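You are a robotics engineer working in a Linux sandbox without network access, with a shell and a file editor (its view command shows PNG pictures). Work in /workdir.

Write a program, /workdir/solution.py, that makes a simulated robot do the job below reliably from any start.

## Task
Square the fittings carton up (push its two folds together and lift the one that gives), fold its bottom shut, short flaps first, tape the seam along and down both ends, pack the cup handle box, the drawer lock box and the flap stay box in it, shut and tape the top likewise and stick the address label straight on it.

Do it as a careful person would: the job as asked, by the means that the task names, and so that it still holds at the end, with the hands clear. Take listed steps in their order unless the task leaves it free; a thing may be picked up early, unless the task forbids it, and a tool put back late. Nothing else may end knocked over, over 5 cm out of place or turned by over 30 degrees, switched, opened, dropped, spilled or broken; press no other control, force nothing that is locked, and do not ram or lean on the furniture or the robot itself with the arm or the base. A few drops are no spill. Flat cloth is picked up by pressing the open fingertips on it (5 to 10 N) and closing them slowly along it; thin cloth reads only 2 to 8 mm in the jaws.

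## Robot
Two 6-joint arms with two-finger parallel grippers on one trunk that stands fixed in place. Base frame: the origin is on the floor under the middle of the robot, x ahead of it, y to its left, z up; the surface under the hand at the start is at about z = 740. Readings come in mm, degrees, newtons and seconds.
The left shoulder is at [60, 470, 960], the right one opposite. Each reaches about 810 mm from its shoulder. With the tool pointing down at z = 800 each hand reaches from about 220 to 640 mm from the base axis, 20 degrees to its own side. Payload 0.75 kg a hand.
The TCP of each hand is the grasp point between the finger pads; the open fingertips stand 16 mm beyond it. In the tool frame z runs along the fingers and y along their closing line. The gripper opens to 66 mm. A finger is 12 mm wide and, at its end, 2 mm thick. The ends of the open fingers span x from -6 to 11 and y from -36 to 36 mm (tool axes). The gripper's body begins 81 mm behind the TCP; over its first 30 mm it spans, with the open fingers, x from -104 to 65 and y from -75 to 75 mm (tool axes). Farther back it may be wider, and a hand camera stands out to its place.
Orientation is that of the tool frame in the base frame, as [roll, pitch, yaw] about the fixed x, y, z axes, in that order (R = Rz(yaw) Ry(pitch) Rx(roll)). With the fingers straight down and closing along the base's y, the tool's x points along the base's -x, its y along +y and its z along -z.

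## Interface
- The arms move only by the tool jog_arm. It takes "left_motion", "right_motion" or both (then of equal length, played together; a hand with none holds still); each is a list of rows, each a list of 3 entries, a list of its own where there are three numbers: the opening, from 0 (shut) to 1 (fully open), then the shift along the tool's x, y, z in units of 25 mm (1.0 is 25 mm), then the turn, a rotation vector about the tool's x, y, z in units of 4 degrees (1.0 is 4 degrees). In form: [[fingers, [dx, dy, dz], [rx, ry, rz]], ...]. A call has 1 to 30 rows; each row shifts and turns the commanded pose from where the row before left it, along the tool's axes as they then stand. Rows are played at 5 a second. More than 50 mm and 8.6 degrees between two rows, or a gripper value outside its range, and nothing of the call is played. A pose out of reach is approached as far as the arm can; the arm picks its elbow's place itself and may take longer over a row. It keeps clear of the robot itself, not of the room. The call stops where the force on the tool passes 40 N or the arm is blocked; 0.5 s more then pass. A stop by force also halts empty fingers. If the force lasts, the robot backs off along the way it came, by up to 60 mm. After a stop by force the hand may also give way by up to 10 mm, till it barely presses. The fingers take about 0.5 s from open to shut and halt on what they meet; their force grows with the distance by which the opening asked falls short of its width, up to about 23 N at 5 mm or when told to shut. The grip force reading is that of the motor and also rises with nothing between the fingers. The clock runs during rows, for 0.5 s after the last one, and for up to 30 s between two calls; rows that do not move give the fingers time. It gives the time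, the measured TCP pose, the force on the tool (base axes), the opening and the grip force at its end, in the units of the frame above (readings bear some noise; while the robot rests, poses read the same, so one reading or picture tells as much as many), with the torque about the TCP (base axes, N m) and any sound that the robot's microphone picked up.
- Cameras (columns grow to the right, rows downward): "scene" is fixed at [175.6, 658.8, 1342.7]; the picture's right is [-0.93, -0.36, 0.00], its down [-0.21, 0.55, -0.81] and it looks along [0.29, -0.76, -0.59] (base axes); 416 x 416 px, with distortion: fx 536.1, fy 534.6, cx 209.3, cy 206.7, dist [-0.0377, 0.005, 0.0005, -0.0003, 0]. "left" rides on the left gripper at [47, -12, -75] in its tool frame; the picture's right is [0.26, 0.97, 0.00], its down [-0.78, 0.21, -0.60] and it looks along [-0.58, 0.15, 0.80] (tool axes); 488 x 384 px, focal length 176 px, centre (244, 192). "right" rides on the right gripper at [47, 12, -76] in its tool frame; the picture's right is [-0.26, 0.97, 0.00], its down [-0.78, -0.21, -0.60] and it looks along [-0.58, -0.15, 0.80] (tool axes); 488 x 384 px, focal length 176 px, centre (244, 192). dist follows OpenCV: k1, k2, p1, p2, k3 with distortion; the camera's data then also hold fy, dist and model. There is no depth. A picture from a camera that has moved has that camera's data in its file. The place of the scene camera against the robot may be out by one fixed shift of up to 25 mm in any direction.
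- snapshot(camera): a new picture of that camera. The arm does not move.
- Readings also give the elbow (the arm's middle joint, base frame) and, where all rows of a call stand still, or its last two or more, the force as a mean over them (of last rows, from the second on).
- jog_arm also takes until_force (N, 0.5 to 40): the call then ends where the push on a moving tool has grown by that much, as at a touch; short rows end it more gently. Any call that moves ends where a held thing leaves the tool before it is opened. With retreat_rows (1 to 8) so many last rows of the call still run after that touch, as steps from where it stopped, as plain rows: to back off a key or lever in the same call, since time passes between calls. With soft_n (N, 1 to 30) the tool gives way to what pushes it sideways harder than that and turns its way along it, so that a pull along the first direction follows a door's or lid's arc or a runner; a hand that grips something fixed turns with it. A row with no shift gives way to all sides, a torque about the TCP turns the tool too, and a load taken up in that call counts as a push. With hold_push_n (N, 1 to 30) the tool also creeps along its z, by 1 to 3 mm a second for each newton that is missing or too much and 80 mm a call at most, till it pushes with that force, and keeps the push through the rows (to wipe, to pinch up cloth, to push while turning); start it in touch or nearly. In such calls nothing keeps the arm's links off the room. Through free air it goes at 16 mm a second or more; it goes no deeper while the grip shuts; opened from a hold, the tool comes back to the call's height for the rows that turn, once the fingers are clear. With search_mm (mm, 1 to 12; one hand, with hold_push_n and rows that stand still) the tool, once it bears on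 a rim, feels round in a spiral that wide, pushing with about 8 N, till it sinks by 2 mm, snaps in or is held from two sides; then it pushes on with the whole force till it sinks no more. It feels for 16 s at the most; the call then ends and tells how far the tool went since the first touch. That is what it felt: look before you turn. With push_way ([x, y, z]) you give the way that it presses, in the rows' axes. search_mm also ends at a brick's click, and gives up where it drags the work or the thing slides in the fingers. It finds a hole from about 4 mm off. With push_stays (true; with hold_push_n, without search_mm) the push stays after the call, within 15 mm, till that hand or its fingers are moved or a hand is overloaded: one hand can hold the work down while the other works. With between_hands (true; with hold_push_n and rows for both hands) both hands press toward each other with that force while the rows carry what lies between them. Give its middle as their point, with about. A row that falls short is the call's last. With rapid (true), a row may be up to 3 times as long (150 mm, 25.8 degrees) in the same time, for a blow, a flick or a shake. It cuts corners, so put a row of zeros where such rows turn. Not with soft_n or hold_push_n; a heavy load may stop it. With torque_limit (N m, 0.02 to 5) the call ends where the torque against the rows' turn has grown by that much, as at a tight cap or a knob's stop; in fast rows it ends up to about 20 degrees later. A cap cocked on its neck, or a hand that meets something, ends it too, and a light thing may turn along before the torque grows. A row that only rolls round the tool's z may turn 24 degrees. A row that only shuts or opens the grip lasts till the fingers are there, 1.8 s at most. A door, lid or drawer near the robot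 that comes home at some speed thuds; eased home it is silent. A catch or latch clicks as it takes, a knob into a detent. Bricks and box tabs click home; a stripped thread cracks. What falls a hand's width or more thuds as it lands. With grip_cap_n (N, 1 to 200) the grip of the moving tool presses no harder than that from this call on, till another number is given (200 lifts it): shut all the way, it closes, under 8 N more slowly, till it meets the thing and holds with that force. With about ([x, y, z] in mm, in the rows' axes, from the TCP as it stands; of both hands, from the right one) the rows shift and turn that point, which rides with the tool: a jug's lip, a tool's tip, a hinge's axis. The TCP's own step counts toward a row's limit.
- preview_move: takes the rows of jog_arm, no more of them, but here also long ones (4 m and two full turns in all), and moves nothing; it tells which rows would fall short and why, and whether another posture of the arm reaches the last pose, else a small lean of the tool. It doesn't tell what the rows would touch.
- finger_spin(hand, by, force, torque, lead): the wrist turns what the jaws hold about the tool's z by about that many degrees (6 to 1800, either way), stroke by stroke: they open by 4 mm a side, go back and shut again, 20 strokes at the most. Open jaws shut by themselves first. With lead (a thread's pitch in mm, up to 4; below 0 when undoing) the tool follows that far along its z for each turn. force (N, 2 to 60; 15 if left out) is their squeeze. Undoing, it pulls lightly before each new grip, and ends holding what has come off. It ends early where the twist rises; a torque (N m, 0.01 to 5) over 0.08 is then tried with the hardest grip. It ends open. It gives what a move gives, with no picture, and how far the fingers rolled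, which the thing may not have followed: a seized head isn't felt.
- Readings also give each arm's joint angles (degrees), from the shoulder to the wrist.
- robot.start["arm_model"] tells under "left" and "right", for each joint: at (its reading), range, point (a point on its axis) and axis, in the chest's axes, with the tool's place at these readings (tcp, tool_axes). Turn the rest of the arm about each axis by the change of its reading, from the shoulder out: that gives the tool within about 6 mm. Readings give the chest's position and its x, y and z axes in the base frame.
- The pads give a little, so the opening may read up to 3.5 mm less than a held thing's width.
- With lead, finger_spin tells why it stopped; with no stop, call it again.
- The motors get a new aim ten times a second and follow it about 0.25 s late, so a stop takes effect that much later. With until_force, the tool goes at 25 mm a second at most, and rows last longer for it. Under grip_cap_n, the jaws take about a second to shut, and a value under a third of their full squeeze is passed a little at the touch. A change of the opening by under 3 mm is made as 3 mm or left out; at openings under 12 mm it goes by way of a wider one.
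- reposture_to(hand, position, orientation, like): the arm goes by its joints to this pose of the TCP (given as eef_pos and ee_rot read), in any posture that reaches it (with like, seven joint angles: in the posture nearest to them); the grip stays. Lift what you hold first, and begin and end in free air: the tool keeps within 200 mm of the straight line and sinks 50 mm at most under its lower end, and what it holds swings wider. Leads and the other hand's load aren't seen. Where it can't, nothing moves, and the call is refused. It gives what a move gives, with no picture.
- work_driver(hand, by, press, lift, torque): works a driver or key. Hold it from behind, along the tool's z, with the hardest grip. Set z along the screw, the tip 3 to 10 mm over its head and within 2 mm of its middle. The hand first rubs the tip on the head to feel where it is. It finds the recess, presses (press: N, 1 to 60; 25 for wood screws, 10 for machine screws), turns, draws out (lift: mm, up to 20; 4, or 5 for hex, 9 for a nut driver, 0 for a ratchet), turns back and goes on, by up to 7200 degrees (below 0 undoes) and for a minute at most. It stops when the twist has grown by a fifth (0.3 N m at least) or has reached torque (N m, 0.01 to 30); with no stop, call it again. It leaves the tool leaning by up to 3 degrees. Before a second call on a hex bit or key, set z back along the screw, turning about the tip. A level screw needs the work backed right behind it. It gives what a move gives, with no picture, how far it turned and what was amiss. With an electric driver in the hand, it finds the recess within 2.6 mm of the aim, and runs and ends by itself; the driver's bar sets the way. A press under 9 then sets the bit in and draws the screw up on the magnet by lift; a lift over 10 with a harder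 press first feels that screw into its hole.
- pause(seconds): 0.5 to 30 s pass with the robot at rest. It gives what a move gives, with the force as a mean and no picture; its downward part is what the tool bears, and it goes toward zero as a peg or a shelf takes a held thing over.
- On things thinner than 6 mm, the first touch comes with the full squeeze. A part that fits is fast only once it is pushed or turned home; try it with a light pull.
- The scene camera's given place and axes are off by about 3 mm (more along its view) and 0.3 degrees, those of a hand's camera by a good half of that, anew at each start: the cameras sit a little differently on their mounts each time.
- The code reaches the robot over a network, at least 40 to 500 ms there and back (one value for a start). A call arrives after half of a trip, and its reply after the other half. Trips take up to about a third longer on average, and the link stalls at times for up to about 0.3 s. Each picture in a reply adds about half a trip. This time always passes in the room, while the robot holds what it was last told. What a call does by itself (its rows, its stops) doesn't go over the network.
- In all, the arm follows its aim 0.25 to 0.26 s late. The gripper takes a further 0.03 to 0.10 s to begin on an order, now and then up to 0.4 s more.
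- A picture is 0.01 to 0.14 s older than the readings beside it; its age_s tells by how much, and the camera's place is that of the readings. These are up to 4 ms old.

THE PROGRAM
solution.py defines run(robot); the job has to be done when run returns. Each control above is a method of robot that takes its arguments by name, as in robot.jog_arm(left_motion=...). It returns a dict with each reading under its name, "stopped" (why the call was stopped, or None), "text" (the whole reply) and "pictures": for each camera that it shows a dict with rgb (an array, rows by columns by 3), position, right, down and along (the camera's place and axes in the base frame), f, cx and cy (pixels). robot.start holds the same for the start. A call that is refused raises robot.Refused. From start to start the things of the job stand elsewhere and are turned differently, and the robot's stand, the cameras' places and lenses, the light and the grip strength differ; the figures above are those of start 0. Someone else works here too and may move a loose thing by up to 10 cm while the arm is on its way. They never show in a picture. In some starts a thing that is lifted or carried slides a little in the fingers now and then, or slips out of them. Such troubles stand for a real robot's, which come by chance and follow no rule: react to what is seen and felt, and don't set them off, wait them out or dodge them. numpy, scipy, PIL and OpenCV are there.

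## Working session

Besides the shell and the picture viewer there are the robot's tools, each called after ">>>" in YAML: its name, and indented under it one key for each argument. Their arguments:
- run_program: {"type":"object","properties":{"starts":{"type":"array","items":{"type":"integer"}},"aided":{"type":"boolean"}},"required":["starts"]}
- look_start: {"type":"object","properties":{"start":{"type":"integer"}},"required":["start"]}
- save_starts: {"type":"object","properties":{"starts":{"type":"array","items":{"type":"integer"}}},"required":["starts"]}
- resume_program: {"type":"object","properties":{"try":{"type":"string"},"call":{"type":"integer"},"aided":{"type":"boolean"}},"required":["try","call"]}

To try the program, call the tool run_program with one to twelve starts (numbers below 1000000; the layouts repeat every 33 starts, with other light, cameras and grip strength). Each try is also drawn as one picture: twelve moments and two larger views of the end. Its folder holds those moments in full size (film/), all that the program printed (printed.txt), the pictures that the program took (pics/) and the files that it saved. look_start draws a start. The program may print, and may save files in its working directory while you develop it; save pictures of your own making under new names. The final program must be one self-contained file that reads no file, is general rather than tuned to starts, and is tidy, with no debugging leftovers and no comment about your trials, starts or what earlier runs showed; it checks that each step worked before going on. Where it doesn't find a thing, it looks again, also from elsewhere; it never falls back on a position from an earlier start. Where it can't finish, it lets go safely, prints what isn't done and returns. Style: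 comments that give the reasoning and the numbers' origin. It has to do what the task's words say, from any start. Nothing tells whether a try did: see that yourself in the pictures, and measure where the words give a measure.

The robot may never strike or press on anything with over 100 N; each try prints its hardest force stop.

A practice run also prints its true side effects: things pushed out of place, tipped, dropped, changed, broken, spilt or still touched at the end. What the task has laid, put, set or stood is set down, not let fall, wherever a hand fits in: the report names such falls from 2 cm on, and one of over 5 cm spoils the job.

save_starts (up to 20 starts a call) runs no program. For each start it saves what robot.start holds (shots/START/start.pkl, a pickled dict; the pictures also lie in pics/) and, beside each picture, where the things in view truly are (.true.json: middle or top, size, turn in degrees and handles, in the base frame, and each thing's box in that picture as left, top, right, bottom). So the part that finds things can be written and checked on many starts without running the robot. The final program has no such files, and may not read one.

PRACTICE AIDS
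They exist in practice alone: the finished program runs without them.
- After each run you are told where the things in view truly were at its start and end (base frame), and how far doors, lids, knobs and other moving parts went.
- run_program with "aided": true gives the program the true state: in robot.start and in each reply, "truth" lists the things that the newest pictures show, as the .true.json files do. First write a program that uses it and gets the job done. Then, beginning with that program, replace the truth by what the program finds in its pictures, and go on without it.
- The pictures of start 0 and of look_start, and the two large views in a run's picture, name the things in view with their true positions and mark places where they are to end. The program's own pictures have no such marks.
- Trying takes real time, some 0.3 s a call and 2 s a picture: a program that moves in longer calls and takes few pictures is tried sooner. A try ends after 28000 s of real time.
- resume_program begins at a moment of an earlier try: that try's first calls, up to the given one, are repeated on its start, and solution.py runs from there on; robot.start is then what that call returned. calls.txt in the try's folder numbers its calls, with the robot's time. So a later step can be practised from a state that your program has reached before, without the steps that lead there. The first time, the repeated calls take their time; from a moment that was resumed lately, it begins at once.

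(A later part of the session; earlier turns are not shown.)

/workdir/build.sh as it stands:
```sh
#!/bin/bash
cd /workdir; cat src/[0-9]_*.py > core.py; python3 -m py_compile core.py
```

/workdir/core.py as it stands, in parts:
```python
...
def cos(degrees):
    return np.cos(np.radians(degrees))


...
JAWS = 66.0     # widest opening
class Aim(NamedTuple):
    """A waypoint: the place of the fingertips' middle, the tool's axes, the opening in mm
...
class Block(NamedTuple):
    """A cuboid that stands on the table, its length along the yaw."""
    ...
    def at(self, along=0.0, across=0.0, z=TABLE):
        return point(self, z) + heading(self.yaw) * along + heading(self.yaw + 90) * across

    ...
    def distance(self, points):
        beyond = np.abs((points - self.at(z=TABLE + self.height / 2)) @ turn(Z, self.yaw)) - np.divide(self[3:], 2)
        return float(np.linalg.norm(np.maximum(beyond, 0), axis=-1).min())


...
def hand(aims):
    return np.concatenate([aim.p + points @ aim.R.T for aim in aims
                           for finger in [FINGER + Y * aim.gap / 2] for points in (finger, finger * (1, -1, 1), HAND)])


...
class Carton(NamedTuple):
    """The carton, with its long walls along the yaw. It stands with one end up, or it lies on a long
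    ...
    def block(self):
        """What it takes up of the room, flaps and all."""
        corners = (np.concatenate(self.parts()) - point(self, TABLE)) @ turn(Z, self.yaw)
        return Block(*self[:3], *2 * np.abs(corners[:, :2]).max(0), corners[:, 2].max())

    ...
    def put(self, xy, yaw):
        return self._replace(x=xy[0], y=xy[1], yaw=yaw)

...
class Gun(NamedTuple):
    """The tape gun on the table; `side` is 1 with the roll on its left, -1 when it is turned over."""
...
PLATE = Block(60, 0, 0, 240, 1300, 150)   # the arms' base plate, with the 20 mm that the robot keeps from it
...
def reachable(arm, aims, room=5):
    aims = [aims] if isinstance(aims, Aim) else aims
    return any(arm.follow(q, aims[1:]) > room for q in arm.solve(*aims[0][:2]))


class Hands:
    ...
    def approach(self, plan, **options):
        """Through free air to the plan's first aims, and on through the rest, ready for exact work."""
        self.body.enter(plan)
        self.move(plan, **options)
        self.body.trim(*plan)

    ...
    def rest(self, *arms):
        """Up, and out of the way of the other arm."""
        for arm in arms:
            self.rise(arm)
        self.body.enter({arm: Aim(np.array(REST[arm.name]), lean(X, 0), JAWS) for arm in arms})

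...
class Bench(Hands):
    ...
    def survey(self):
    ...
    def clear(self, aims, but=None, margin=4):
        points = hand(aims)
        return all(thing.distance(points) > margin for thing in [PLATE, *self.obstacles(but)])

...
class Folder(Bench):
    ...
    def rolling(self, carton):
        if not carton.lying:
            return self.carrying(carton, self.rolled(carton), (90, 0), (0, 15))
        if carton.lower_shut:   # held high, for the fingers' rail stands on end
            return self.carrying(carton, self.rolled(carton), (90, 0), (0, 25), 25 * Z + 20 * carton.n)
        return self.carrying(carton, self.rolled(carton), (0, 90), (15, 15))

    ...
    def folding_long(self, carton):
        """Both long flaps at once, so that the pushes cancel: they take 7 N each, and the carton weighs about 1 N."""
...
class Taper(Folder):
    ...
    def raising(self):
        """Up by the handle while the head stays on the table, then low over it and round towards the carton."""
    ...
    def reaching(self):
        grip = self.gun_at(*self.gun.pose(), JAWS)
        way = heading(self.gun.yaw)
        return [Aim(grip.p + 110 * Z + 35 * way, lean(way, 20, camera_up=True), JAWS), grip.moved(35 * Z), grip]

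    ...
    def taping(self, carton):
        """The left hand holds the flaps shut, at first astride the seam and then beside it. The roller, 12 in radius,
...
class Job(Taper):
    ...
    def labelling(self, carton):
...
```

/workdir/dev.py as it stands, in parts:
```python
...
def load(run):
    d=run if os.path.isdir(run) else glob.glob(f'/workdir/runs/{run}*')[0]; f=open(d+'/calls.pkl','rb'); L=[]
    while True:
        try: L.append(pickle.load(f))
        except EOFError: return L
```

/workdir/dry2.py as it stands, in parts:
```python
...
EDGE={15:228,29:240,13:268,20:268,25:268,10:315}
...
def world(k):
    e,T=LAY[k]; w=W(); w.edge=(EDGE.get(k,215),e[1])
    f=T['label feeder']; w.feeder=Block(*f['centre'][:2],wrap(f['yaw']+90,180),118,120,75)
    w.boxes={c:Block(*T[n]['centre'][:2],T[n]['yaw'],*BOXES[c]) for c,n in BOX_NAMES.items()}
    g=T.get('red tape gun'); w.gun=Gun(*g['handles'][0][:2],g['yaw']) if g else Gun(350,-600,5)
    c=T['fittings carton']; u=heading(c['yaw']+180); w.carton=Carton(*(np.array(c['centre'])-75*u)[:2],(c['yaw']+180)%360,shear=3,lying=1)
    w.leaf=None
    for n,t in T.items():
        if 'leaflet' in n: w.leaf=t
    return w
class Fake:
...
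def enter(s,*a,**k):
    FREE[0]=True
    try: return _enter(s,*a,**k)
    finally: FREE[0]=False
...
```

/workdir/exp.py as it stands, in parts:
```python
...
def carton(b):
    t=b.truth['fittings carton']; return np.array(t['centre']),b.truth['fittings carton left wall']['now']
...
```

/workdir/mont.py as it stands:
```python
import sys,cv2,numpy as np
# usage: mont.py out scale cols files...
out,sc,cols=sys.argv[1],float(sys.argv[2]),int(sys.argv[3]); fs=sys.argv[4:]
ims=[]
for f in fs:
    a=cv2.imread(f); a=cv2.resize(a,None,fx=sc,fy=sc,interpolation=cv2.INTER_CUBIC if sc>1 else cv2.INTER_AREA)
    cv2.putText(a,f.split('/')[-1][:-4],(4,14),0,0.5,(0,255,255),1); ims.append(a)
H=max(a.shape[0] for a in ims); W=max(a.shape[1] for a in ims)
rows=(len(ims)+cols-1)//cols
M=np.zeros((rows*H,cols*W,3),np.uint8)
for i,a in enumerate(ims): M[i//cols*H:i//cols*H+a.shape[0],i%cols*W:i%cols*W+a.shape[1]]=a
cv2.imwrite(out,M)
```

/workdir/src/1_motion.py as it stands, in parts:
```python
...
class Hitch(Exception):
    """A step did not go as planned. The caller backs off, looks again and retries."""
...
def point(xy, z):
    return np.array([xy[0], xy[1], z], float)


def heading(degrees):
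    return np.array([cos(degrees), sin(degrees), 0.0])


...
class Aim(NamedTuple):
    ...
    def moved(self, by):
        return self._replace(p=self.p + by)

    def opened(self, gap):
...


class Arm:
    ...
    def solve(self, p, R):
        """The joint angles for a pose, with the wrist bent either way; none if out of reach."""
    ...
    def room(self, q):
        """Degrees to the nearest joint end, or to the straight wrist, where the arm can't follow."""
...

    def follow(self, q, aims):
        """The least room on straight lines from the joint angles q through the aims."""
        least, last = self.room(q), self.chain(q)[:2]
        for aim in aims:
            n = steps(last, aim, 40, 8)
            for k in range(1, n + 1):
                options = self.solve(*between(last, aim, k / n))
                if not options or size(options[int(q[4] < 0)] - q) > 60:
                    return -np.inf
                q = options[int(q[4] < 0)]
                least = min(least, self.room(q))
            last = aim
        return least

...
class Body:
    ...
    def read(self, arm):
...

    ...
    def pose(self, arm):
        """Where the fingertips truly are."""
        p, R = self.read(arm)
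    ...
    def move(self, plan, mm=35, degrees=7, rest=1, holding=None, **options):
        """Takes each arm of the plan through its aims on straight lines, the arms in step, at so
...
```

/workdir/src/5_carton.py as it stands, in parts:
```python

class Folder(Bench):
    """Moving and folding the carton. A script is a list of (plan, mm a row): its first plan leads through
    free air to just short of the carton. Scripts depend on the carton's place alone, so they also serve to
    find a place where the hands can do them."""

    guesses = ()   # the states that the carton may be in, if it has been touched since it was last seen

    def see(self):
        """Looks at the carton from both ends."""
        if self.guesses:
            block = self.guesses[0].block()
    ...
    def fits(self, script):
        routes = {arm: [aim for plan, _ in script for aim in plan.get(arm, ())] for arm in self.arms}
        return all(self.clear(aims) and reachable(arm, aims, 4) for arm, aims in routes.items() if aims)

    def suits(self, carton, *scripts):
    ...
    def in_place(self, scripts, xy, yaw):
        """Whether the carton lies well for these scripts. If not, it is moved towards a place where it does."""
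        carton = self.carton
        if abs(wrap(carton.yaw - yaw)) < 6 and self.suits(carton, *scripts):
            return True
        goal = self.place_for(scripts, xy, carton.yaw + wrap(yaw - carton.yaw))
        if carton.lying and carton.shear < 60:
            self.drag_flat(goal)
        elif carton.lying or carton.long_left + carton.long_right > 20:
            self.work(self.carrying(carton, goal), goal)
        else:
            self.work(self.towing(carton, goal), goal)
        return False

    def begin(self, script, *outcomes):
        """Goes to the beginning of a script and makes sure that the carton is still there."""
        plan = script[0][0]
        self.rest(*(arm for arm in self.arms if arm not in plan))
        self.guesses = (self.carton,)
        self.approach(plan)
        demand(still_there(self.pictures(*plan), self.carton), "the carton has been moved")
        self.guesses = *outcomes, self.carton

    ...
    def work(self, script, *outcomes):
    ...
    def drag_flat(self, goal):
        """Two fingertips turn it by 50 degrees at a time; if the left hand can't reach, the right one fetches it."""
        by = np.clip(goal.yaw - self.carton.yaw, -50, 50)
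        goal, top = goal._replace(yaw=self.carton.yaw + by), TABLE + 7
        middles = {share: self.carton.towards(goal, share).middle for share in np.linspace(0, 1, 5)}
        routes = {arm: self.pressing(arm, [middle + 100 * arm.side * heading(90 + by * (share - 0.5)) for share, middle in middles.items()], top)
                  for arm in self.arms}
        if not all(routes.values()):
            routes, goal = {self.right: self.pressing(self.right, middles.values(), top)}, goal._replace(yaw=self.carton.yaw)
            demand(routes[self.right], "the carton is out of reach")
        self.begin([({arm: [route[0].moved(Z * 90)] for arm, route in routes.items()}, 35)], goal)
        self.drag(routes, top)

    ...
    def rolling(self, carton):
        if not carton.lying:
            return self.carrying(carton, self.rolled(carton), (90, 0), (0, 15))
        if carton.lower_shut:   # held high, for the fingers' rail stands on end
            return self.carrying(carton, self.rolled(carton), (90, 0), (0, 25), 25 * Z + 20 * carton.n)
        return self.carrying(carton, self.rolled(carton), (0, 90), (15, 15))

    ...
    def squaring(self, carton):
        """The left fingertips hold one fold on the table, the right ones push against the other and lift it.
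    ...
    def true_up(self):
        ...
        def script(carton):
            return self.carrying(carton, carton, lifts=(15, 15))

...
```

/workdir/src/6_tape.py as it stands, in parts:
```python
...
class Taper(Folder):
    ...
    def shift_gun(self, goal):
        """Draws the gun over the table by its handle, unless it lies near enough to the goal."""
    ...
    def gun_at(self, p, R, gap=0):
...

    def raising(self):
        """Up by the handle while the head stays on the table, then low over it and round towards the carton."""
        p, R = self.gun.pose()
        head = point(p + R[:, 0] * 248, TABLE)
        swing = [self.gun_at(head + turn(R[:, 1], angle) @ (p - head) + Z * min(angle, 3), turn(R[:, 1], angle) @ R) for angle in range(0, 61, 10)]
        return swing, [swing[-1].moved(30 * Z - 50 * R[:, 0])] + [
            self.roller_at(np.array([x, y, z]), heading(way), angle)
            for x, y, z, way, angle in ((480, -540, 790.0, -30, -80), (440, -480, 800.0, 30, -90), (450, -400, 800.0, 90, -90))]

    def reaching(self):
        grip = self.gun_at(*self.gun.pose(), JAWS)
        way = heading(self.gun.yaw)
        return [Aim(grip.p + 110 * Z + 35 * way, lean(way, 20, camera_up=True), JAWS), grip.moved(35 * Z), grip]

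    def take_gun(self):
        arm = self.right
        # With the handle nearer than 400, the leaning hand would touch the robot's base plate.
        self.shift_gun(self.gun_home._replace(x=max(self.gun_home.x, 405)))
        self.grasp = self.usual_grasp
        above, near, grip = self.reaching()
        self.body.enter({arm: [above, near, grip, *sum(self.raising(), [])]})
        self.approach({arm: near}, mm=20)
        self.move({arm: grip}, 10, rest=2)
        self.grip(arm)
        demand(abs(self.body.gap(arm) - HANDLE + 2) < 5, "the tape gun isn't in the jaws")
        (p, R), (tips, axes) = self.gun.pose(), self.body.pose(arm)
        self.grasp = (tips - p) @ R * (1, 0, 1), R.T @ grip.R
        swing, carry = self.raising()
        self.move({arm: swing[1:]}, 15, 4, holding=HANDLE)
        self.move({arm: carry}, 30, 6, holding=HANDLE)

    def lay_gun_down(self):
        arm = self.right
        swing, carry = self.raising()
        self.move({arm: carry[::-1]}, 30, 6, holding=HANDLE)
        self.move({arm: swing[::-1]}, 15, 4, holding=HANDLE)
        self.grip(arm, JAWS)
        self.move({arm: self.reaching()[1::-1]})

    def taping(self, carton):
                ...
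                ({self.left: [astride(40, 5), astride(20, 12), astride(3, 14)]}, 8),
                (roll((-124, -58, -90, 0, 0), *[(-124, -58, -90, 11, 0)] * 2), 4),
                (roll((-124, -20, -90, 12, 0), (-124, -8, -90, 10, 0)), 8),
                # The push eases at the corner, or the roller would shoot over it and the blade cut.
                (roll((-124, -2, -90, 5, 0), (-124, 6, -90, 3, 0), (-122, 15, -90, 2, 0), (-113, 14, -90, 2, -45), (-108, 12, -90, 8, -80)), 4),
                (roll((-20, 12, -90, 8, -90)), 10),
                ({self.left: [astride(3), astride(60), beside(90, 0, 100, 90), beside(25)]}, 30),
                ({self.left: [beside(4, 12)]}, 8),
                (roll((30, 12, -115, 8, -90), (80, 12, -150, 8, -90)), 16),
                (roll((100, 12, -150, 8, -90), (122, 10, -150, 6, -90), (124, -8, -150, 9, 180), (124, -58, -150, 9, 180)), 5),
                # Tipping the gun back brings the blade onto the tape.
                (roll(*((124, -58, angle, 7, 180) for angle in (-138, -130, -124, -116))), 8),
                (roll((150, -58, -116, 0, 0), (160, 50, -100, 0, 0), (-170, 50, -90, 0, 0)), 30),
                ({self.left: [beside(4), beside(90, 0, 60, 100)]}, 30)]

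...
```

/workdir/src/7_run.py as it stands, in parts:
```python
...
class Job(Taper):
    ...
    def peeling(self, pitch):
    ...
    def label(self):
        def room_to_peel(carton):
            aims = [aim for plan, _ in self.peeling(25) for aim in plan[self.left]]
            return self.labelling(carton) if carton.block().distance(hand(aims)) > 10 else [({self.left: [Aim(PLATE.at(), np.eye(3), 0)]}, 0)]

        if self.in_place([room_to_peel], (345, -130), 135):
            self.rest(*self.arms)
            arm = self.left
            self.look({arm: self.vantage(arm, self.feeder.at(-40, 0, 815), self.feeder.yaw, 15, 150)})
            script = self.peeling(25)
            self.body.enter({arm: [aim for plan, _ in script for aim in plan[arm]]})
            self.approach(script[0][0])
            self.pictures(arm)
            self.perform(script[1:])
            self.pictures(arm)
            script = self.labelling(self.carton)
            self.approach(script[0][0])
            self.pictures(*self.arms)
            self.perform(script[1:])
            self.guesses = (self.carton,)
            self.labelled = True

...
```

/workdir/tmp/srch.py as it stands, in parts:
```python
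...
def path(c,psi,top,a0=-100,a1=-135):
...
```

```bash
cd /workdir && cat > tmp/d1.py <<'E'
import sys; sys.path.insert(0,'/workdir')
import dry2; from dry2 import *
def trace(arm,aims):
    for sg in (0,1):
        print(' posture',sg)
        for a in aims:
            o=arm.solve(a.p,a.R); print('   ',a.p,o[sg] if o else None, round(arm.room(o[sg])) if o else '')
def setup(k):
    dry2.WORLD=w=world(k); dry2.J=J=Job(Fake()); J.survey(); return J
if __name__=='__main__':
    J=setup(27); J.gun=Gun(405,-600,5)
    trace(J.right,J.reaching()+sum(J.raising(),[]))
    c=Carton(325,-186,90,83,lying=1); J.boxes={}
    s=J.rolling(c)
    for a in J.arms:
        aims=[x for p,_ in s for x in p[a]]; print(a.name,J.clear(aims),reachable(a,aims,4),[round(a.follow(q,aims[1:])) if a.follow(q,aims[1:])>-999 else None for q in a.solve(*aims[0][:2])])
E
python3 tmp/d1.py; ls runs/058_start27; grep -h -i "gun" runs/058*/printed.txt | head -3
```

```text
 posture 0
    [ 481. -593.  861.] [-20.  13. 112.  14.  37. 144.] 29
    [ 446. -596.  786.] [-31.  21. 138. 124.  30.  25.] 22
    [ 446. -596.  751.] [-31.  29. 137. 132.  34.  15.] 26
    [ 446. -596.  751.] [-31.  29. 137. 132.  34.  15.] 26
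    [ 451. -596.  790.] [-27.  18. 132.  92.  18.  61.] 10
    [ 462. -595.  824.] [-23.  14. 122.  29.  24. 127.] 16
    [ 479. -594.  856.] [-19.  15. 109.   9.  42. 149.] 26
    [ 501. -592.  884.] [-16.  21.  92.   2.  62. 158.] 17
    [ 528. -589.  909.] [-14.  31.  71.  -2.  83. 162.] 13
    [ 558. -587.  928.] [-11.  49.  36.  -4. 109. 163.] 10
    [ 509. -591.  958.] [-13.  34.  58.  -5. 103. 162.] 13
    [ 414. -523.  976.] [ 13.  15.  95. -37.  97. 142.] 29
    [ 421. -512.  995.] [ 18.  -7. 120. -49.  65.  99.] 57
    [ 468. -432.  995.] [  8. -15. 128. -15.  23.  20.] 15
 posture 1
    [ 481. -593.  861.] [ -20.   13.  112. -166.  -37.  -36.] 9
    [ 446. -596.  786.] [ -31.   21.  138.  -56.  -30. -155.] 20
    [ 446. -596.  751.] [ -31.   29.  137.  -48.  -34. -165.] 10
    [ 446. -596.  751.] [ -31.   29.  137.  -48.  -34. -165.] 10
    [ 451. -596.  790.] [ -27.   18.  132.  -88.  -18. -119.] 10
    [ 462. -595.  824.] [ -23.   14.  122. -151.  -24.  -53.] 16
    [ 479. -594.  856.] [ -19.   15.  109. -171.  -42.  -31.] 4
    [ 501. -592.  884.] [ -16.   21.   92. -178.  -62.  -22.] -3
    [ 528. -589.  909.] [-14.  31.  71. 178. -83. -18.] -3
    [ 558. -587.  928.] [ -11.   49.   36.  176. -109.  -17.] -4
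    [ 509. -591.  958.] [ -13.   34.   58.  175. -103.  -18.] 0
    [ 414. -523.  976.] [ 13.  15.  95. 143. -97. -38.] 8
    [ 421. -512.  995.] [ 18.  -7. 120. 131. -65. -81.] 40
    [ 468. -432.  995.] [   8.  -15.  128.  165.  -23. -160.] 10
left True True [18, 18]
right True False [4, -3]
calls.pkl
calls.txt
errs.pkl
film
film.png
log.txt
my
pics
printed.txt
solution.py
```

```bash
cd /workdir && python3 - <<'E'
import pickle,numpy as np
L=pickle.load(open('/workdir/tmp/lay2.pkl','rb'))
for k,(e,T) in L.items():
    l=T.get('leaflet'); g=T.get('red tape gun'); c=T['fittings carton']; f=T['label feeder']
    print(k,np.round(e[:2]),'leaf',l and (l['centre'][:2],l['yaw']),'gun',g and (g['handles'][0][:2],g['yaw']),'cart',c['centre'][:2],c['yaw'],'feed',f['centre'][:2],f['yaw'])
E
```

```text
0 [217. 370.] leaf None gun None cart [453.0, -187.0] -86.0 feed [581.0, 90.0] -90.0
1 [221. 388.] leaf ([726.0, -93.0], -89.0) gun None cart [460.0, -133.0] -98.0 feed [556.0, 223.0] -99.0
2 [179. 416.] leaf ([621.0, -274.0], -93.0) gun None cart [302.0, -195.0] -97.0 feed [527.0, 104.0] -126.0
3 [207. 376.] leaf ([753.0, -315.0], -92.0) gun ([334.0, -604.0], -7.0) cart [366.0, -233.0] 8.0 feed [526.0, 109.0] -82.0Traceback (most recent call last):
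  File "<stdin>", line 4, in <module>
KeyError: 'label feeder'
```

```bash
cd /workdir && python3 - <<'E'
import pickle,numpy as np
L=pickle.load(open('/workdir/tmp/lay2.pkl','rb'))
for k,(e,T) in L.items():
    l=T.get('leaflet'); g=T.get('red tape gun'); c=T['fittings carton']; f=T.get('label feeder')
    I=lambda v:' '.join(str(int(x)) for x in v)
    print(k,I(e[:2]),'| leaf',l and I(l['centre'][:2]+[l['yaw']]),'| gun',g and I(g['handles'][0][:2]+[g['yaw']]),'| cart',I(c['centre'][:2]+[c['yaw']]),'| feed',f and I(f['centre'][:2]+[f['yaw']]),[n for n in ('cup handle box','drawer lock box','flap stay box','address label') if n not in T])
E
grep -n -i "gun" runs/058_start5/*.txt | head -3; ls pics | head; ls shots | wc -l
```

```text
0 216 370 | leaf None | gun None | cart 453 -187 -86 | feed 581 90 -90 []
1 220 387 | leaf 726 -93 -89 | gun None | cart 460 -133 -98 | feed 556 223 -99 []
2 179 415 | leaf 621 -274 -93 | gun None | cart 302 -195 -97 | feed 527 104 -126 []
3 207 375 | leaf 753 -315 -92 | gun 334 -604 -7 | cart 366 -233 8 | feed 526 109 -82 []
4 242 398 | leaf None | gun 365 -599 10 | cart 434 -210 -94 | feed None []
5 185 378 | leaf 689 -204 -91 | gun None | cart 405 -193 -90 | feed 476 20 -95 []
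6 221 526 | leaf None | gun None | cart 346 -68 -73 | feed 612 270 -91 []
7 173 360 | leaf None | gun None | cart 380 -205 -90 | feed 531 90 -90 []
8 220 475 | leaf None | gun None | cart 465 -109 -81 | feed 575 183 -91 []
9 218 347 | leaf None | gun None | cart 404 -375 | feed 594 127 -75 []
10 322 382 | leaf None | gun None | cart 381 -130 | feed None []
11 188 470 | leaf 704 -101 -98 | gun None | cart 279 -34 -72 | feed 569 201 -86 []
12 218 422 | leaf None | gun None | cart 329 -291 | feed 661 81 -114 []
13 267 479 | leaf None | gun None | cart 480 -105 -90 | feed 631 190 -90 []
14 222 370 | leaf 777 -344 -98 | gun 368 -624 10 | cart 448 -285 | feed 647 57 -98 []
15 230 276 | leaf None | gun 334 -682 21 | cart 568 -291 -86 | feed 473 94 -98 []
16 214 374 | leaf None | gun 341 -627 14 | cart 338 -170 -72 | feed 624 91 -76 []
17 201 371 | leaf None | gun None | cart 469 -212 -84 | feed 490 79 -77 []
18 217 311 | leaf None | gun None | cart 387 -243 -75 | feed None []
19 245 152 | leaf 727 -219 -86 | gun 426 -606 14 | cart 306 -328 | feed None []
20 266 421 | leaf None | gun 411 -561 12 | cart 503 -171 -96 | feed 534 94 -87 []
21 203 320 | leaf None | gun None | cart 461 -251 -87 | feed 541 51 -87 []
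22 221 421 | leaf None | gun None | cart 368 -184 -86 | feed 486 52 -91 []
23 203 320 | leaf None | gun None | cart 341 -246 -68 | feed 491 111 -79 []
24 178 438 | leaf 635 -175 -88 | gun 385 -561 13 | cart 166 -243 | feed 534 141 -95 []
25 268 524 | leaf None | gun None | cart 487 -102 -98 | feed 724 192 -90 []
26 206 418 | leaf 709 -117 -83 | gun None | cart 442 -171 -101 | feed 498 212 -110 []
27 180 392 | leaf 739 -230 -90 | gun None | cart 380 -155 -90 | feed 531 140 -90 []
28 209 372 | leaf None | gun None | cart 340 -164 -72 | feed 491 163 -92 []
29 292 385 | leaf None | gun None | cart 363 -338 | feed 648 172 -72 []
30 178 420 | leaf None | gun None | cart 380 -155 -90 | feed 531 140 -90 []
31 205 290 | leaf None | gun None | cart 400 -307 -113 | feed 511 59 -64 []
32 218 471 | leaf None | gun None | cart 408 -115 -73 | feed 534 190 -61 []
40
```

```bash
cd /workdir && cat > tmp/d2.py <<'E'
import sys; sys.path.insert(0,'/workdir/tmp')
from d1 import *
J=setup(27); J.boxes={}; J.feeder=Block(900,0,0,10,10,10); J.gun=Gun(900,-900,0)
def room(script):
    out=[]
    for a in J.arms:
        aims=[x for p,_ in script for x in p.get(a,())]
        if aims:
            r=max([a.follow(q,aims[1:]) for q in a.solve(*aims[0][:2])],default=-99); out.append('%3d%s'%(max(r,-99),' ' if J.clear(aims) else '*'))
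    return ''.join(out).rjust(8)
def table(name,f,c,xs,ys):
    print(name,'   x=',xs)
    for y in ys: print('%5d'%y,' |'.join(room(f(c.put((x,y),c.yaw))) for x in xs))
if __name__=='__main__':
    xs=(300,325,350,380,410)
    table('square',J.squaring,Carton(0,0,90,3,lying=1),xs,(-280,-240,-200,-160))
    table('stand',J.rolling,Carton(0,0,90,83,lying=1),xs,(-220,-190,-160,-130,-100))
    table('roll1',J.rolling,Carton(0,0,90,90,88,90,90),xs,(-220,-190,-160,-130,-100))
    table('roll2',J.rolling,Carton(0,0,90,lying=1,lower_shut=1),xs,(-220,-190,-160,-130,-100))
    table('short',J.folding_short,Carton(0,0,90),xs,(-120,-90,-60,-30,0))
    table('long+tape',lambda c:J.folding_long(c),Carton(0,0,135),xs,(-150,-115,-80,-50))
    table('tape',lambda c:J.taping(c),Carton(0,0,135),xs,(-150,-115,-80,-50))
    table('tape top',lambda c:J.taping(c),Carton(0,0,135,lower_shut=1),xs,(-150,-115,-80,-50))
    table('label',lambda c:J.labelling(c),Carton(0,0,135,lower_shut=1),xs,(-190,-150,-115,-80))
E
sed -i 's/if not options or size(options\[int(q\[4\] < 0)\] - q) > 60:/if not options or np.abs(options[int(q[4] < 0)] - q).max() > 70:/' src/1_motion.py; ./build.sh; python3 tmp/d2.py
```

```text
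square    x= (300, 325, 350, 380, 410)
 -280  13  26  | 15  26  | 13  27  | 10  27  |  7  28 
 -240  16  31  | 17  31  | 17  32  | 14  31  | 12  31 
 -200  19  33  | 20  36  | 20  36  | 18  36  | 15  35 
 -160  21  31  | 23  33  | 22  35  | 20  37  | 18  36 
stand    x= (300, 325, 350, 380, 410)
 -220  16   0  | 14   4  | 12   8  |  8  13  |  4  13 
 -190  19   0  | 17   3  | 15   8  | 12  12  |  8  16 
 -160  22   0  | 20   3  | 18   7  | 15  12  | 11  17 
 -130  24   3  | 22   3  | 20   7  | 17  12  | 14  17 
 -100  23   6  | 23   5  | 22   7  | 19  12  | 16  17 
roll1    x= (300, 325, 350, 380, 410)
 -220  21   5  | 19   4  | 18   8  | 15  13  | 12  17 
 -190  23   7  | 22   7  | 20   8  | 18  12  | 15  17 
 -160  26  10  | 24  10  | 23   9  | 20  12  | 18  17 
 -130  27  12  | 26  12  | 25  12  | 22  12  | 20  17 
 -100  25  14  | 27  14  | 26  14  | 24  14  | 22  17 
roll2    x= (300, 325, 350, 380, 410)
 -220  16   6  | 14   6  | 12   9  | 10  14  |  7  18 
 -190  19   8  | 17   8  | 15   9  | 13  14  | 10  18 
 -160  21  11  | 19  10  | 17  10  | 15  14  | 12  19 
 -130  22  13  | 21  12  | 19  12  | 17  14  | 15  19 
 -100  24  14  | 22  14  | 21  14  | 19  15  | 16  19 
short    x= (300, 325, 350, 380, 410)
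 -120  15  50  |  5  50  |-99  49  |-99  48  |-99  47 
  -90  29  51  | 23  51  | 16  50  |  2  49  |-99  46 
  -60  38  51  | 35  50  | 30  49  | 21  47  |  8  43 
  -30  43  49  | 40  48  | 38  46  | 33  43  | 23  39 
    0  47  47  | 45  45  | 42  42  | 39  39  | 34  34 
long+tape    x= (300, 325, 350, 380, 410)
 -150  29  32  | 25  35  | 15  37  |-99  39  |-99  42 
 -115  26  29  | 29  31  | 29  34  | 17  36  | -2  39 
  -80  25  26  | 28  29  | 31  31  | 29  34  | 17  37 
  -50  25  24  | 27  27  | 30  29  | 34  32  | 26  35 
tape    x= (300, 325, 350, 380, 410)
 -150  17  27  | 19  29  | 21  30  | 17  31  |  0  32 
 -115  16  10  | 17  14  | 19  18  | 20  20  | 18  22 
  -80  15 -99  | 16 -99  | 17 -99  | 19 -99  | 20 -99 
  -50  14 -99  | 15 -99  | 16 -99  | 18 -99  | 17 -99 
tape top    x= (300, 325, 350, 380, 410)
 -150   6* 17* |  8* 18* |  9  20* | 11  22* |  4  24*
 -115   3* 14* |  5* 16* |  6  17* |  9  18* | 11  18*
  -80   1*-99* |  3* -2* |  5   3* |  7   8* |  8   9*
  -50   0*-99* |  2*-99* |  3 -99* |  5 -99* |  7 -99*
label    x= (300, 325, 350, 380, 410)
 -190   1* 29  |-99  32  |-99  34  |-99  38  |-99  39 
 -150  20* 28  | 19  31  | 18  33  |  9  37  |-99  37 
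 -115  17* 28  | 15  30  | 14  33  | 14  36  | 14  35 
  -80  14* 28  | 12  30  | 11  33  | 10  36  |  9  32 
```

```bash
cd /workdir && cat > tmp/d3.py <<'E'
import sys; sys.path.insert(0,'/workdir/tmp')
from d2 import *
def tr(arm,script,sg=None):
    aims=[x for p,_ in script for x in p.get(arm,())]
    qs=arm.solve(*aims[0][:2]); sg=int(np.argmax([arm.follow(q,aims[1:]) for q in qs])) if sg is None else sg
    for a in aims:
        o=arm.solve(a.p,a.R); P=hand([a]); near=P[np.argmin([PLATE.distance(x[None]) for x in P])]
        print('   ',a.p,o[sg] if o else None, round(arm.room(o[sg])) if o else '','plate',round(PLATE.distance(P)),near)
if __name__=='__main__':
    tr(J.right,J.rolling(Carton(325,-186,90,83,lying=1)))
    print(); tr(J.right,J.taping(Carton(355,-115,135,lower_shut=1)))
    print(); tr(J.left,J.taping(Carton(355,-115,135,lower_shut=1)))
E
python3 tmp/d3.py
```

```text
    [ 325. -341.  897.] [ -17.   18.  137.   69.   83. -156.] 19 plate 70 [ 250. -446.  881.]
    [ 325. -326.  817.] [ -14.   36.  135.   74.   77. -171.] 4 plate 70 [ 250. -420.  843.]
    [ 325. -302.  817.] [  -9.   35.  136.   79.   76. -171.] 4 plate 70 [ 250. -396.  843.]
    [ 325. -298.  817.] [  -8.   35.  136.   80.   76. -171.] 4 plate 70 [ 250. -392.  843.]
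    [ 325. -298.  829.] [  -8.   33.  137.   80.   77. -169.] 6 plate 70 [ 250. -392.  855.]
    [ 325. -298.  860.] [  -7.   27.  135.   75.   80. -147.] 28 plate 68 [ 248. -403.  863.]
    [ 325. -298.  882.] [  -7.   25.  133.   72.   84. -127.] 42 plate 74 [ 252. -403.  906.]
    [ 325. -298.  896.] [  -7.   25.  130.   70.   88. -110.] 38 plate 93 [ 260. -403.  938.]
    [ 325. -298.  900.] [ -7.  27. 128.  69.  91. -96.] 35 plate 101 [ 280. -409.  903.]
    [ 325. -298.  894.] [ -7.  31. 126.  69.  94. -84.] 32 plate 104 [ 282. -409.  909.]
    [ 325. -298.  878.] [ -6.  37. 125.  70.  97. -73.] 29 plate 107 [ 287. -409.  854.]
    [ 325. -298.  866.] [ -6.  39. 124.  69.  96. -74.] 30 plate 107 [ 287. -409.  842.]
    [ 325. -298.  866.] [ -6.  39. 124.  69.  96. -74.] 30 plate 107 [ 287. -409.  842.]
    [ 325. -326.  866.] [-11.  40. 123.  65.  98. -74.] 28 plate 107 [ 287. -437.  842.]
    [ 325. -356.  976.] [-16.  20. 124.  64. 108. -59.] 18 plate 124 [ 287. -467.  952.]

    [ 511. -245.  984.] [ 19.   5. 108.  38.  31. -53.] 23 plate 246 [ 388. -262. 1022.]
    [ 488. -222.  984.] [ 24.   3. 111.  34.  27. -46.] 19 plate 227 [ 365. -239. 1022.]
    [ 478. -213.  984.] [ 26.   2. 112.  32.  26. -43.] 18 plate 219 [ 355. -230. 1022.]
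    [ 478. -213.  984.] [ 26.   2. 112.  32.  26. -43.] 18 plate 219 [ 355. -230. 1022.]
    [ 478. -213.  984.] [ 26.   2. 112.  32.  26. -43.] 18 plate 219 [ 355. -230. 1022.]
    [ 478. -213. 1022.] [ 26.  -1. 107.  26.  33. -36.] 25 plate 244 [ 355. -230. 1060.]
    [ 478. -213. 1034.] [ 26.  -1. 106.  24.  35. -34.] 27 plate 253 [ 355. -230. 1072.]
    [ 478. -213. 1040.] [ 26.  -1. 105.  24.  36. -34.] 28 plate 257 [ 355. -230. 1078.]
    [ 478. -213. 1048.] [ 26.  -2. 104.  23.  37. -33.] 29 plate 263 [ 355. -230. 1086.]
    [ 477. -212. 1056.] [ 26.  -2. 102.  22.  38. -31.] 30 plate 269 [ 354. -228. 1095.]
    [ 471. -205. 1056.] [ 27.  -3. 103.  20.  38. -29.] 30 plate 264 [ 348. -222. 1094.]
    [ 467. -202. 1054.] [ 28.  -3. 104.  20.  37. -28.] 29 plate 260 [ 344. -219. 1092.]
    [ 405. -139. 1054.] [ 43.  -5. 107.   2.  34.  -3.] 26 plate 225 [ 306. -203. 1076.]
    [ 309.  -44. 1049.] [ 75.   5.  98. -50.  54.  42.] 46 plate 162 [ 180.  -54. 1052.]
    [203.  62. 984.] [ 96.  39.  69. -70.  86.  40.] 31 plate 48 [ 83.  42. 938.]
    [189.  76. 984.] [ 98.  43.  63. -69.  88.  38.] 27 plate 48 [ 69.  56. 938.]
    [174.  92. 982.] [ 99.  47.  55. -69.  90.  35.] 23 plate 46 [ 54.  72. 936.]
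    [172.  93. 964.] [ 99.  49.  55. -69.  90.  37.] 21 plate 28 [ 52.  73. 918.]
    [172.  93. 914.] [ 99.  53.  58. -69.  87.  43.] 17 plate 0 [ 55. 113. 883.]
    [193.  73. 943.] [ 96.  40.  71. -64.  78.  50.] 30 plate 23 [ 67.  58. 913.]
    [209.  56. 959.] [ 93.  32.  79. -61.  72.  54.] 38 plate 50 [ 81.  44. 940.]
    [222.  43. 968.] [ 91.  26.  85. -59.  66.  56.] 44 plate 68 [ 93.  33. 958.]
    [240.  25. 978.] [ 87.  19.  92. -56.  58.  58.] 50 plate 89 [111.  15. 979.]
    [222.  44. 978.] [ 89.  22.  87. -55.  61.  57.] 48 plate 88 [201.  35. 975.]
    [ 253.   12. 1094.] [ 80.   8.  83. -37.  59.  42.] 51 plate 209 [ 248.   10. 1088.]
    [ 511. -245. 1092.] [ 19.   1.  92.  25.  48. -36.] 40 plate 317 [ 388. -262. 1130.]

    [298. -58. 912.] [ 72.  25.  90. -33.  32.  50.] 24 plate 58 [201.   3. 944.]
    [298. -58. 886.] [ 72.  27.  92. -37.  29.  55.] 21 plate 36 [201.   3. 919.]
    [298. -58. 866.] [ 72.  29.  93. -41.  27.  59.] 19 plate 23 [178. -44. 913.]
    [298. -58. 850.] [ 72.  31.  94. -44.  25.  62.] 17 plate 6 [178. -44. 896.]
    [298. -58. 850.] [ 72.  31.  94. -44.  25.  62.] 17 plate 6 [178. -44. 896.]
    [298. -58. 906.] [ 72.  26.  91. -34.  31.  51.] 23 plate 54 [201.   3. 939.]
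    [348.  19. 936.] [  39.   26.   92.   64.   59. -105.] 44 plate 149 [313. 143. 957.]
    [378. -64. 872.] [  44.   46.   70.   64.   57. -100.] 24 plate 159 [334.  36. 927.]
    [378. -64. 850.] [  44.   48.   70.   65.   55. -103.] 22 plate 155 [334.  36. 906.]
    [378. -64. 850.] [  44.   48.   70.   65.   55. -103.] 22 plate 155 [334.  36. 906.]
    [383.  -2. 936.] [  39.   33.   80.   61.   62. -100.] 37 plate 181 [348. 122. 957.]
```

```bash
cd /workdir && ls runs/058_start27/my runs/056*/film | head -40; python3 mont.py tmp/m.png 1 2 runs/058_start27/my/002_left.png runs/058_start27/my/018_right.png
```

```text
runs/056_start27/film:
00_16s.png
01_22s.png
02_22s.png
03_28s.png
04_28s.png
05_35s.png
06_35s.png
07_35s.png
08_35s.png
09_41s.png
10_41s.png
11_45s.png

runs/058_start27/my:
002_left.png
003_right.png
005_left.png
006_right.png
008_left.png
009_right.png
011_left.png
012_right.png
014_left.png
015_right.png
017_left.png
018_right.png
```

```bash
cd /workdir && python3 mont.py tmp/m.png 1 2 runs/058_start27/my/002_left.png runs/058_start27/my/008_left.png runs/045*/film/06* runs/045*/film/08*
```

```text
(no output)
```

View /workdir/tmp/m.png

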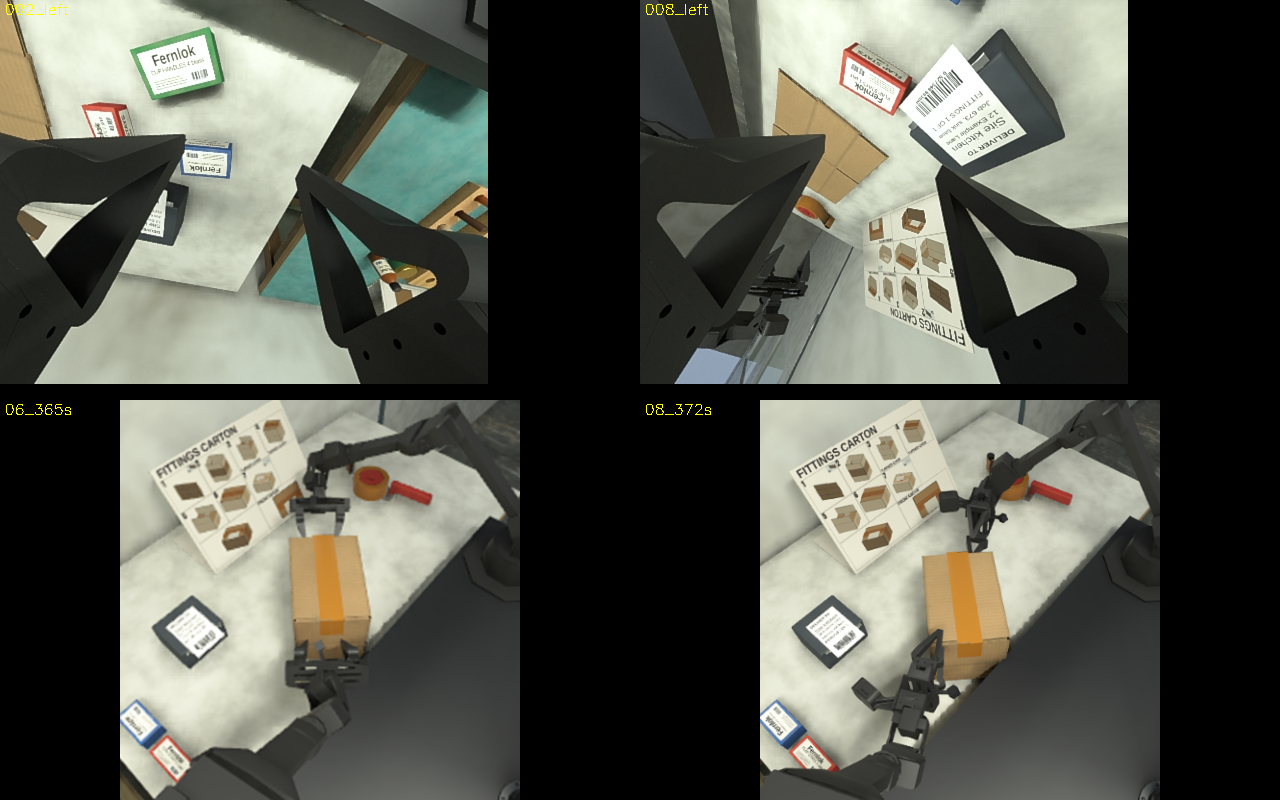

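```bash
cd /workdir && python3 - <<'E'
def sub(f,*pairs):
    s=open(f).read()
    for a,b in pairs:
        assert s.count(a)==1,(f,a,s.count(a)); s=s.replace(a,b)
    open(f,'w').write(s)
sub('src/5_carton.py',
('''        routes = {arm: [aim for plan, _ in script for aim in plan.get(arm, ())] for arm in self.arms}
        return all(self.clear(aims) and reachable(arm, aims, 4) for arm, aims in routes.items() if aims)
''','''        return script and all(self.clear(aims) and reachable(arm, aims, 4) for arm in self.arms if (aims := route(script, arm)))
'''),
('(90, 0), (0, 15))','(90, 0), (0, 22))'),('(0, 90), (15, 15))','(0, 90), (22, 15))'),('lifts=(15, 15)','lifts=(22, 22)'),
('''        carton = self.carton
        if self.in_place([self.squaring], (325, -240), 90):
            open_by = 75 * (cos(carton.shear) - cos(83)) - 12
            self.work(self.squaring(carton), *(carton.put(point(carton, 0) + carton.u * open_by * shear / 83, carton.yaw)._replace(shear=shear)
                                               for shear in (83, 35)))
''','''        def opened(carton, shear=83):
            return carton.put(point(carton, 0) + carton.u * (75 * (cos(carton.shear) - cos(shear)) - 12), carton.yaw)._replace(shear=shear)

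        if self.in_place([self.squaring, lambda carton: self.rolling(opened(carton))], (325, -230), 90):
            self.work(self.squaring(self.carton), opened(self.carton), opened(self.carton, 35))
'''),
('''

class Folder(Bench):''','''

def route(script, arm):
    return [aim for plan, _ in script for aim in plan.get(arm, ())]


class Folder(Bench):'''),
("self.begin([({arm: [route[0].moved(Z * 90)] for arm, route in routes.items()}, 35)], goal)","self.begin([({arm: [aims[0].moved(Z * 90)] for arm, aims in routes.items()}, 35)], goal)"),
('''        self.guesses = (self.carton,)
        self.approach(plan)
''','''        self.guesses = (self.carton,)
        self.body.enter({arm: route(script, arm) for arm in plan})
        self.approach(plan)
'''))
sub('src/6_tape.py',
('def raising(self):','def raising(self, gun):'),('''        p, R = self.gun.pose()
        head''','''        p, R = gun.pose()
        head'''),
('''    def reaching(self):
        grip = self.gun_at(*self.gun.pose(), JAWS)
        way = heading(self.gun.yaw)
''','''    def reaching(self, gun):
        grip, way = self.gun_at(*gun.pose(), JAWS), heading(gun.yaw)
'''),
('''        # With the handle nearer than 400, the leaning hand would touch the robot's base plate.
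        self.shift_gun(self.gun_home._replace(x=max(self.gun_home.x, 405)))
        self.grasp = self.usual_grasp
        above, near, grip = self.reaching()
        self.body.enter({arm: [above, near, grip, *sum(self.raising(), [])]})
''','''        self.grasp = self.usual_grasp
        self.shift_gun(self.gun_stand())
        above, near, grip = self.reaching(self.gun)
        self.body.enter({arm: [above, near, grip, *sum(self.raising(self.gun), [])]})
'''),
('''    def take_gun(self):''','''    def gun_stand(self):
        """Where the gun can be picked up: with the handle nearer than 400 the leaning hand would touch the robot,
        and it is turned about its head as far as is needed to keep the wrist from passing through straight."""
        home = self.gun_home
        for by in range(0, 45, 5):
            x, y, _ = point(home, 0) + 200 * (heading(home.yaw) - heading(home.yaw + by))
            gun = Gun(max(x, 405), y, home.yaw + by)
            if reachable(self.right, self.reaching(gun) + self.raising(gun)[0][:5], 11):
                return gun
        raise Hitch("the tape gun can't be picked up")

    def take_gun(self):'''),
('''        swing, carry = self.raising()
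        self.move({arm: swing[1:]}''','''        swing, carry = self.raising(self.gun)
        self.move({arm: swing[1:]}'''),
('''        swing, carry = self.raising()
        self.move({arm: carry[::-1]}''','''        swing, carry = self.raising(self.gun)
        self.move({arm: carry[::-1]}'''),
('self.reaching()[1::-1]','self.reaching(self.gun)[1::-1]'),
('(80, 12, -150, 8, -90)','(80, 12, -148, 8, -90)'),
('(100, 12, -150, 8, -90), (122, 10, -150, 6, -90), (124, -8, -150, 9, 180), (124, -58, -150, 9, 180)','(100, 12, -148, 8, -90), (122, 10, -148, 6, -90), (124, -8, -148, 9, 180), (124, -48, -148, 9, 180)'),
('(124, -58, angle, 7, 180)','(124, -50, angle, 7, 180)'),('(150, -58, -116, 0, 0)','(150, -50, -116, 0, 0)'))
sub('src/7_run.py',
('''        def room_to_peel(carton):
            aims = [aim for plan, _ in self.peeling(25) for aim in plan[self.left]]
            return self.labelling(carton) if carton.block().distance(hand(aims)) > 10 else [({self.left: [Aim(PLATE.at(), np.eye(3), 0)]}, 0)]

        if self.in_place([room_to_peel], (345, -130), 135):
            self.rest(*self.arms)
            arm = self.left
''','''        arm = self.left
        pitch = next((pitch for pitch in (20, 25, 30, 35) if reachable(arm, aims := route(self.peeling(pitch), arm), 8)
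                      and PLATE.distance(hand(aims)) > 4), 40)
        swept = hand(route(self.peeling(pitch), arm))
        if self.in_place([lambda carton: carton.block().distance(swept) > 10 and self.labelling(carton)], (345, -130), 135):
            self.rest(*self.arms)
'''),
('''            script = self.peeling(25)
            self.body.enter({arm: [aim for plan, _ in script for aim in plan[arm]]})
''','''            script = self.peeling(pitch)
            self.body.enter({arm: route(script, arm)})
'''),
('''            script = self.labelling(self.carton)
''','''            script = self.labelling(self.carton)
            self.body.enter({arm: route(script, arm) for arm in self.arms})
'''))
sub('dry2.py',("    f=T['label feeder']; w.feeder","    f=T.get('label feeder') or dict(centre=np.add(T['address label']['centre'],[26,0,0]),yaw=-90); w.feeder"),
("else Gun(350,-600,5)","else Gun(*[(315,-561,-7),(426,-561,0),(315,-682,21),(380,-620,5),(420,-680,-7)][k%5])"),
("w.edge=(EDGE.get(k,215),e[1])","w.edge=(EDGE.get(k,215),max(e[1],276))"))
E
cat > tmp/sub.py <<'E'
def sub(f,*pairs):
    f='/workdir/'+f; s=open(f).read()
    for a,b in pairs:
        assert s.count(a)==1,(f,a,s.count(a)); s=s.replace(a,b)
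    open(f,'w').write(s)
E
./build.sh; python3 dry2.py -v 27
```

```text
   park green [ 380. -230.   90.    3.    0.    0.    0.    1.    0.] t21
   take green 180 0 0 20 [ 380. -230.   90.    3.    0.    0.    0.    1.    0.] t24
   park red [ 380. -230.   90.    3.    0.    0.    0.    1.    0.] t42
   take red 0 0 0 20 [ 380. -230.   90.    3.    0.    0.    0.    1.    0.] t45
   square [ 380. -230.   90.    3.    0.    0.    0.    1.    0.] t80
   roll [ 380. -176.   90.   83.    0.    0.    0.    1.    0.] t113
   fold_short_flaps [ 380. -176.   90.   90.    0.    0.    0.    0.    0.] t137
   fold_short_flaps [325. -60.  90.  90.   0.   0.   0.   0.   0.] t161
   fold_long_flaps [325. -60.  90.  90.  88.   0.   0.   0.   0.] t186
   fold_long_flaps [ 355. -115.  135.   90.   88.    0.    0.    0.    0.] t210
   tape [ 355. -115.  135.   90.   88.   47.   47.    0.    0.] t238
      repost right [-23.  22.  74.   0.  84. -44.] -> [-31.  19. 104.  22.  47. 114.]
      repost right [-31.  19. 104.  22.  47. 114.] -> [  20.   31.   58.   37.  106. -109.]
   roll [ 355. -115.  135.   90.   88.   90.   90.    0.    0.] t363
      repost left [ 74.  12.  88. -26.  47.  42.] -> [ 81.  10. 117.  90. -30. -69.]
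   roll [ 320. -165.   90.   90.   88.   90.   90.    0.    0.] t386
   roll [ 320. -165.   90.   90.    0.    0.    0.    1.    1.] t410
      repost right [ 10. -15. 124.  43.  69. -95.] -> [ -13.   26.  134. -102.  -95.  110.]
   pack [ 320. -165.   90.   90.    0.    0.    0.    0.    1.] t437
      repost left [  55.   20.   76. -153.  -52.  135.] -> [ 29. -13. 113.  -0.  80.  29.]
      repost right [  10.  -16.  121. -138.  -72.   88.] -> [ 59.   1. 104.   0.  75. -31.]
   pack [305.   0.  90.  90.   0.   0.   0.   0.   1.] t463
   park blue [305.   0.  90.  90.   0.   0.   0.   0.   1.] t467
   take blue 0 28 [305.   0.  90.  90.   0.   0.   0.   0.   1.] t469
   pack [305.   0.  90.  90.   0.   0.   0.   0.   1.] t502
   park red [305.   0.  90.  90.   0.   0.   0.   0.   1.] t506
   take red 0 28 [305.   0.  90.  90.   0.   0.   0.   0.   1.] t509
   pack [305.   0.  90.  90.   0.   0.   0.   0.   1.] t540
   park green [305.   0.  90.  90.   0.   0.   0.   0.   1.] t544
   take green 180 10 [305.   0.  90.  90.   0.   0.   0.   0.   1.] t547
   fold_short_flaps [305.   0.  90.  90.   0.   0.   0.   0.   1.] t578
   fold_long_flaps [305.   0.  90.  90.  88.   0.   0.   0.   1.] t603
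fold long flaps: there is no room to work on the carton
27 FAILED {'t': 603, 'calls': 223, 'pics': 88, 'rep': 6} cpu 11
   !! roll: left hits plate  @[252. -12. 893.]
```

```bash
cd /workdir && cat > tmp/d4.py <<'E'
import sys; sys.path.insert(0,'/workdir/tmp')
from d3 import *
xs=(350,365,380,410)
table('long',lambda c:J.folding_long(c),Carton(0,0,135,lower_shut=1),xs,(-150,-130,-115,-100))
table('tape top',lambda c:J.taping(c),Carton(0,0,135,lower_shut=1),xs,(-150,-130,-115,-100))
tr(J.left,J.taping(Carton(365,-115,135,lower_shut=1))[:9])
tr(J.right,J.taping(Carton(365,-115,135,lower_shut=1))[10:12])
E
python3 tmp/d4.py
```

```text
long    x= (350, 365, 380, 410)
 -150  20  31  | 18  32  | 16  33  |  0  36 
 -130  24  30  | 22  31  | 20  32  | 13  34 
 -115  25  28  | 24  30  | 22  31  | 18  33 
 -100  25  27  | 27  29  | 25  30  | 21  32 
tape top    x= (350, 365, 380, 410)
 -150   9  20* | 10  21* | 11  22* |  4  24*
 -130   7  18* |  9  19* | 10  20* |  9  23*
 -115   6  17* |  8  18* |  9  20* | 11  21*
 -100   6  16* |  7  17* |  8  17* | 10  18*
    [308. -58. 912.] [ 71.  26.  89. -32.  32.  48.] 24 plate 63 [211.   3. 944.]
    [308. -58. 886.] [ 71.  28.  91. -36.  29.  52.] 21 plate 43 [211.   3. 919.]
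    [308. -58. 866.] [ 71.  30.  92. -39.  26.  56.] 18 plate 25 [188. -44. 913.]
    [308. -58. 850.] [ 71.  32.  93. -42.  24.  60.] 16 plate 10 [188. -44. 896.]
    [308. -58. 850.] [ 71.  32.  93. -42.  24.  60.] 16 plate 10 [188. -44. 896.]
    [308. -58. 906.] [ 71.  26.  90. -33.  31.  49.] 23 plate 58 [211.   3. 939.]
    [358.  19. 936.] [  38.   27.   90.   63.   60. -104.] 43 plate 158 [323. 143. 957.]
    [388. -64. 872.] [ 43.  47.  67.  63.  58. -99.] 23 plate 168 [344.  36. 927.]
    [388. -64. 850.] [  43.   49.   67.   64.   57. -101.] 21 plate 165 [344.  36. 906.]
    [202.  73. 989.] [ 96.  40.  65. -68.  86.  39.] 30 plate 56 [ 81.  54. 946.]
    [187.  89. 987.] [ 98.  45.  57. -68.  88.  36.] 25 plate 54 [ 66.  70. 944.]
    [185.  90. 969.] [ 98.  46.  58. -68.  87.  38.] 24 plate 36 [ 64.  71. 926.]
    [185.  90. 929.] [ 98.  49.  60. -68.  85.  43.] 21 plate 0 [ 64.  71. 886.]
    [203.  73. 951.] [ 95.  39.  71. -64.  78.  49.] 31 plate 31 [ 77.  58. 921.]
    [219.  56. 967.] [ 92.  31.  79. -61.  71.  52.] 39 plate 58 [ 91.  44. 948.]
    [232.  43. 976.] [ 90.  26.  84. -59.  66.  54.] 44 plate 76 [103.  33. 966.]
    [250.  25. 986.] [ 85.  19.  91. -55.  58.  55.] 50 plate 97 [121.  15. 987.]
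```

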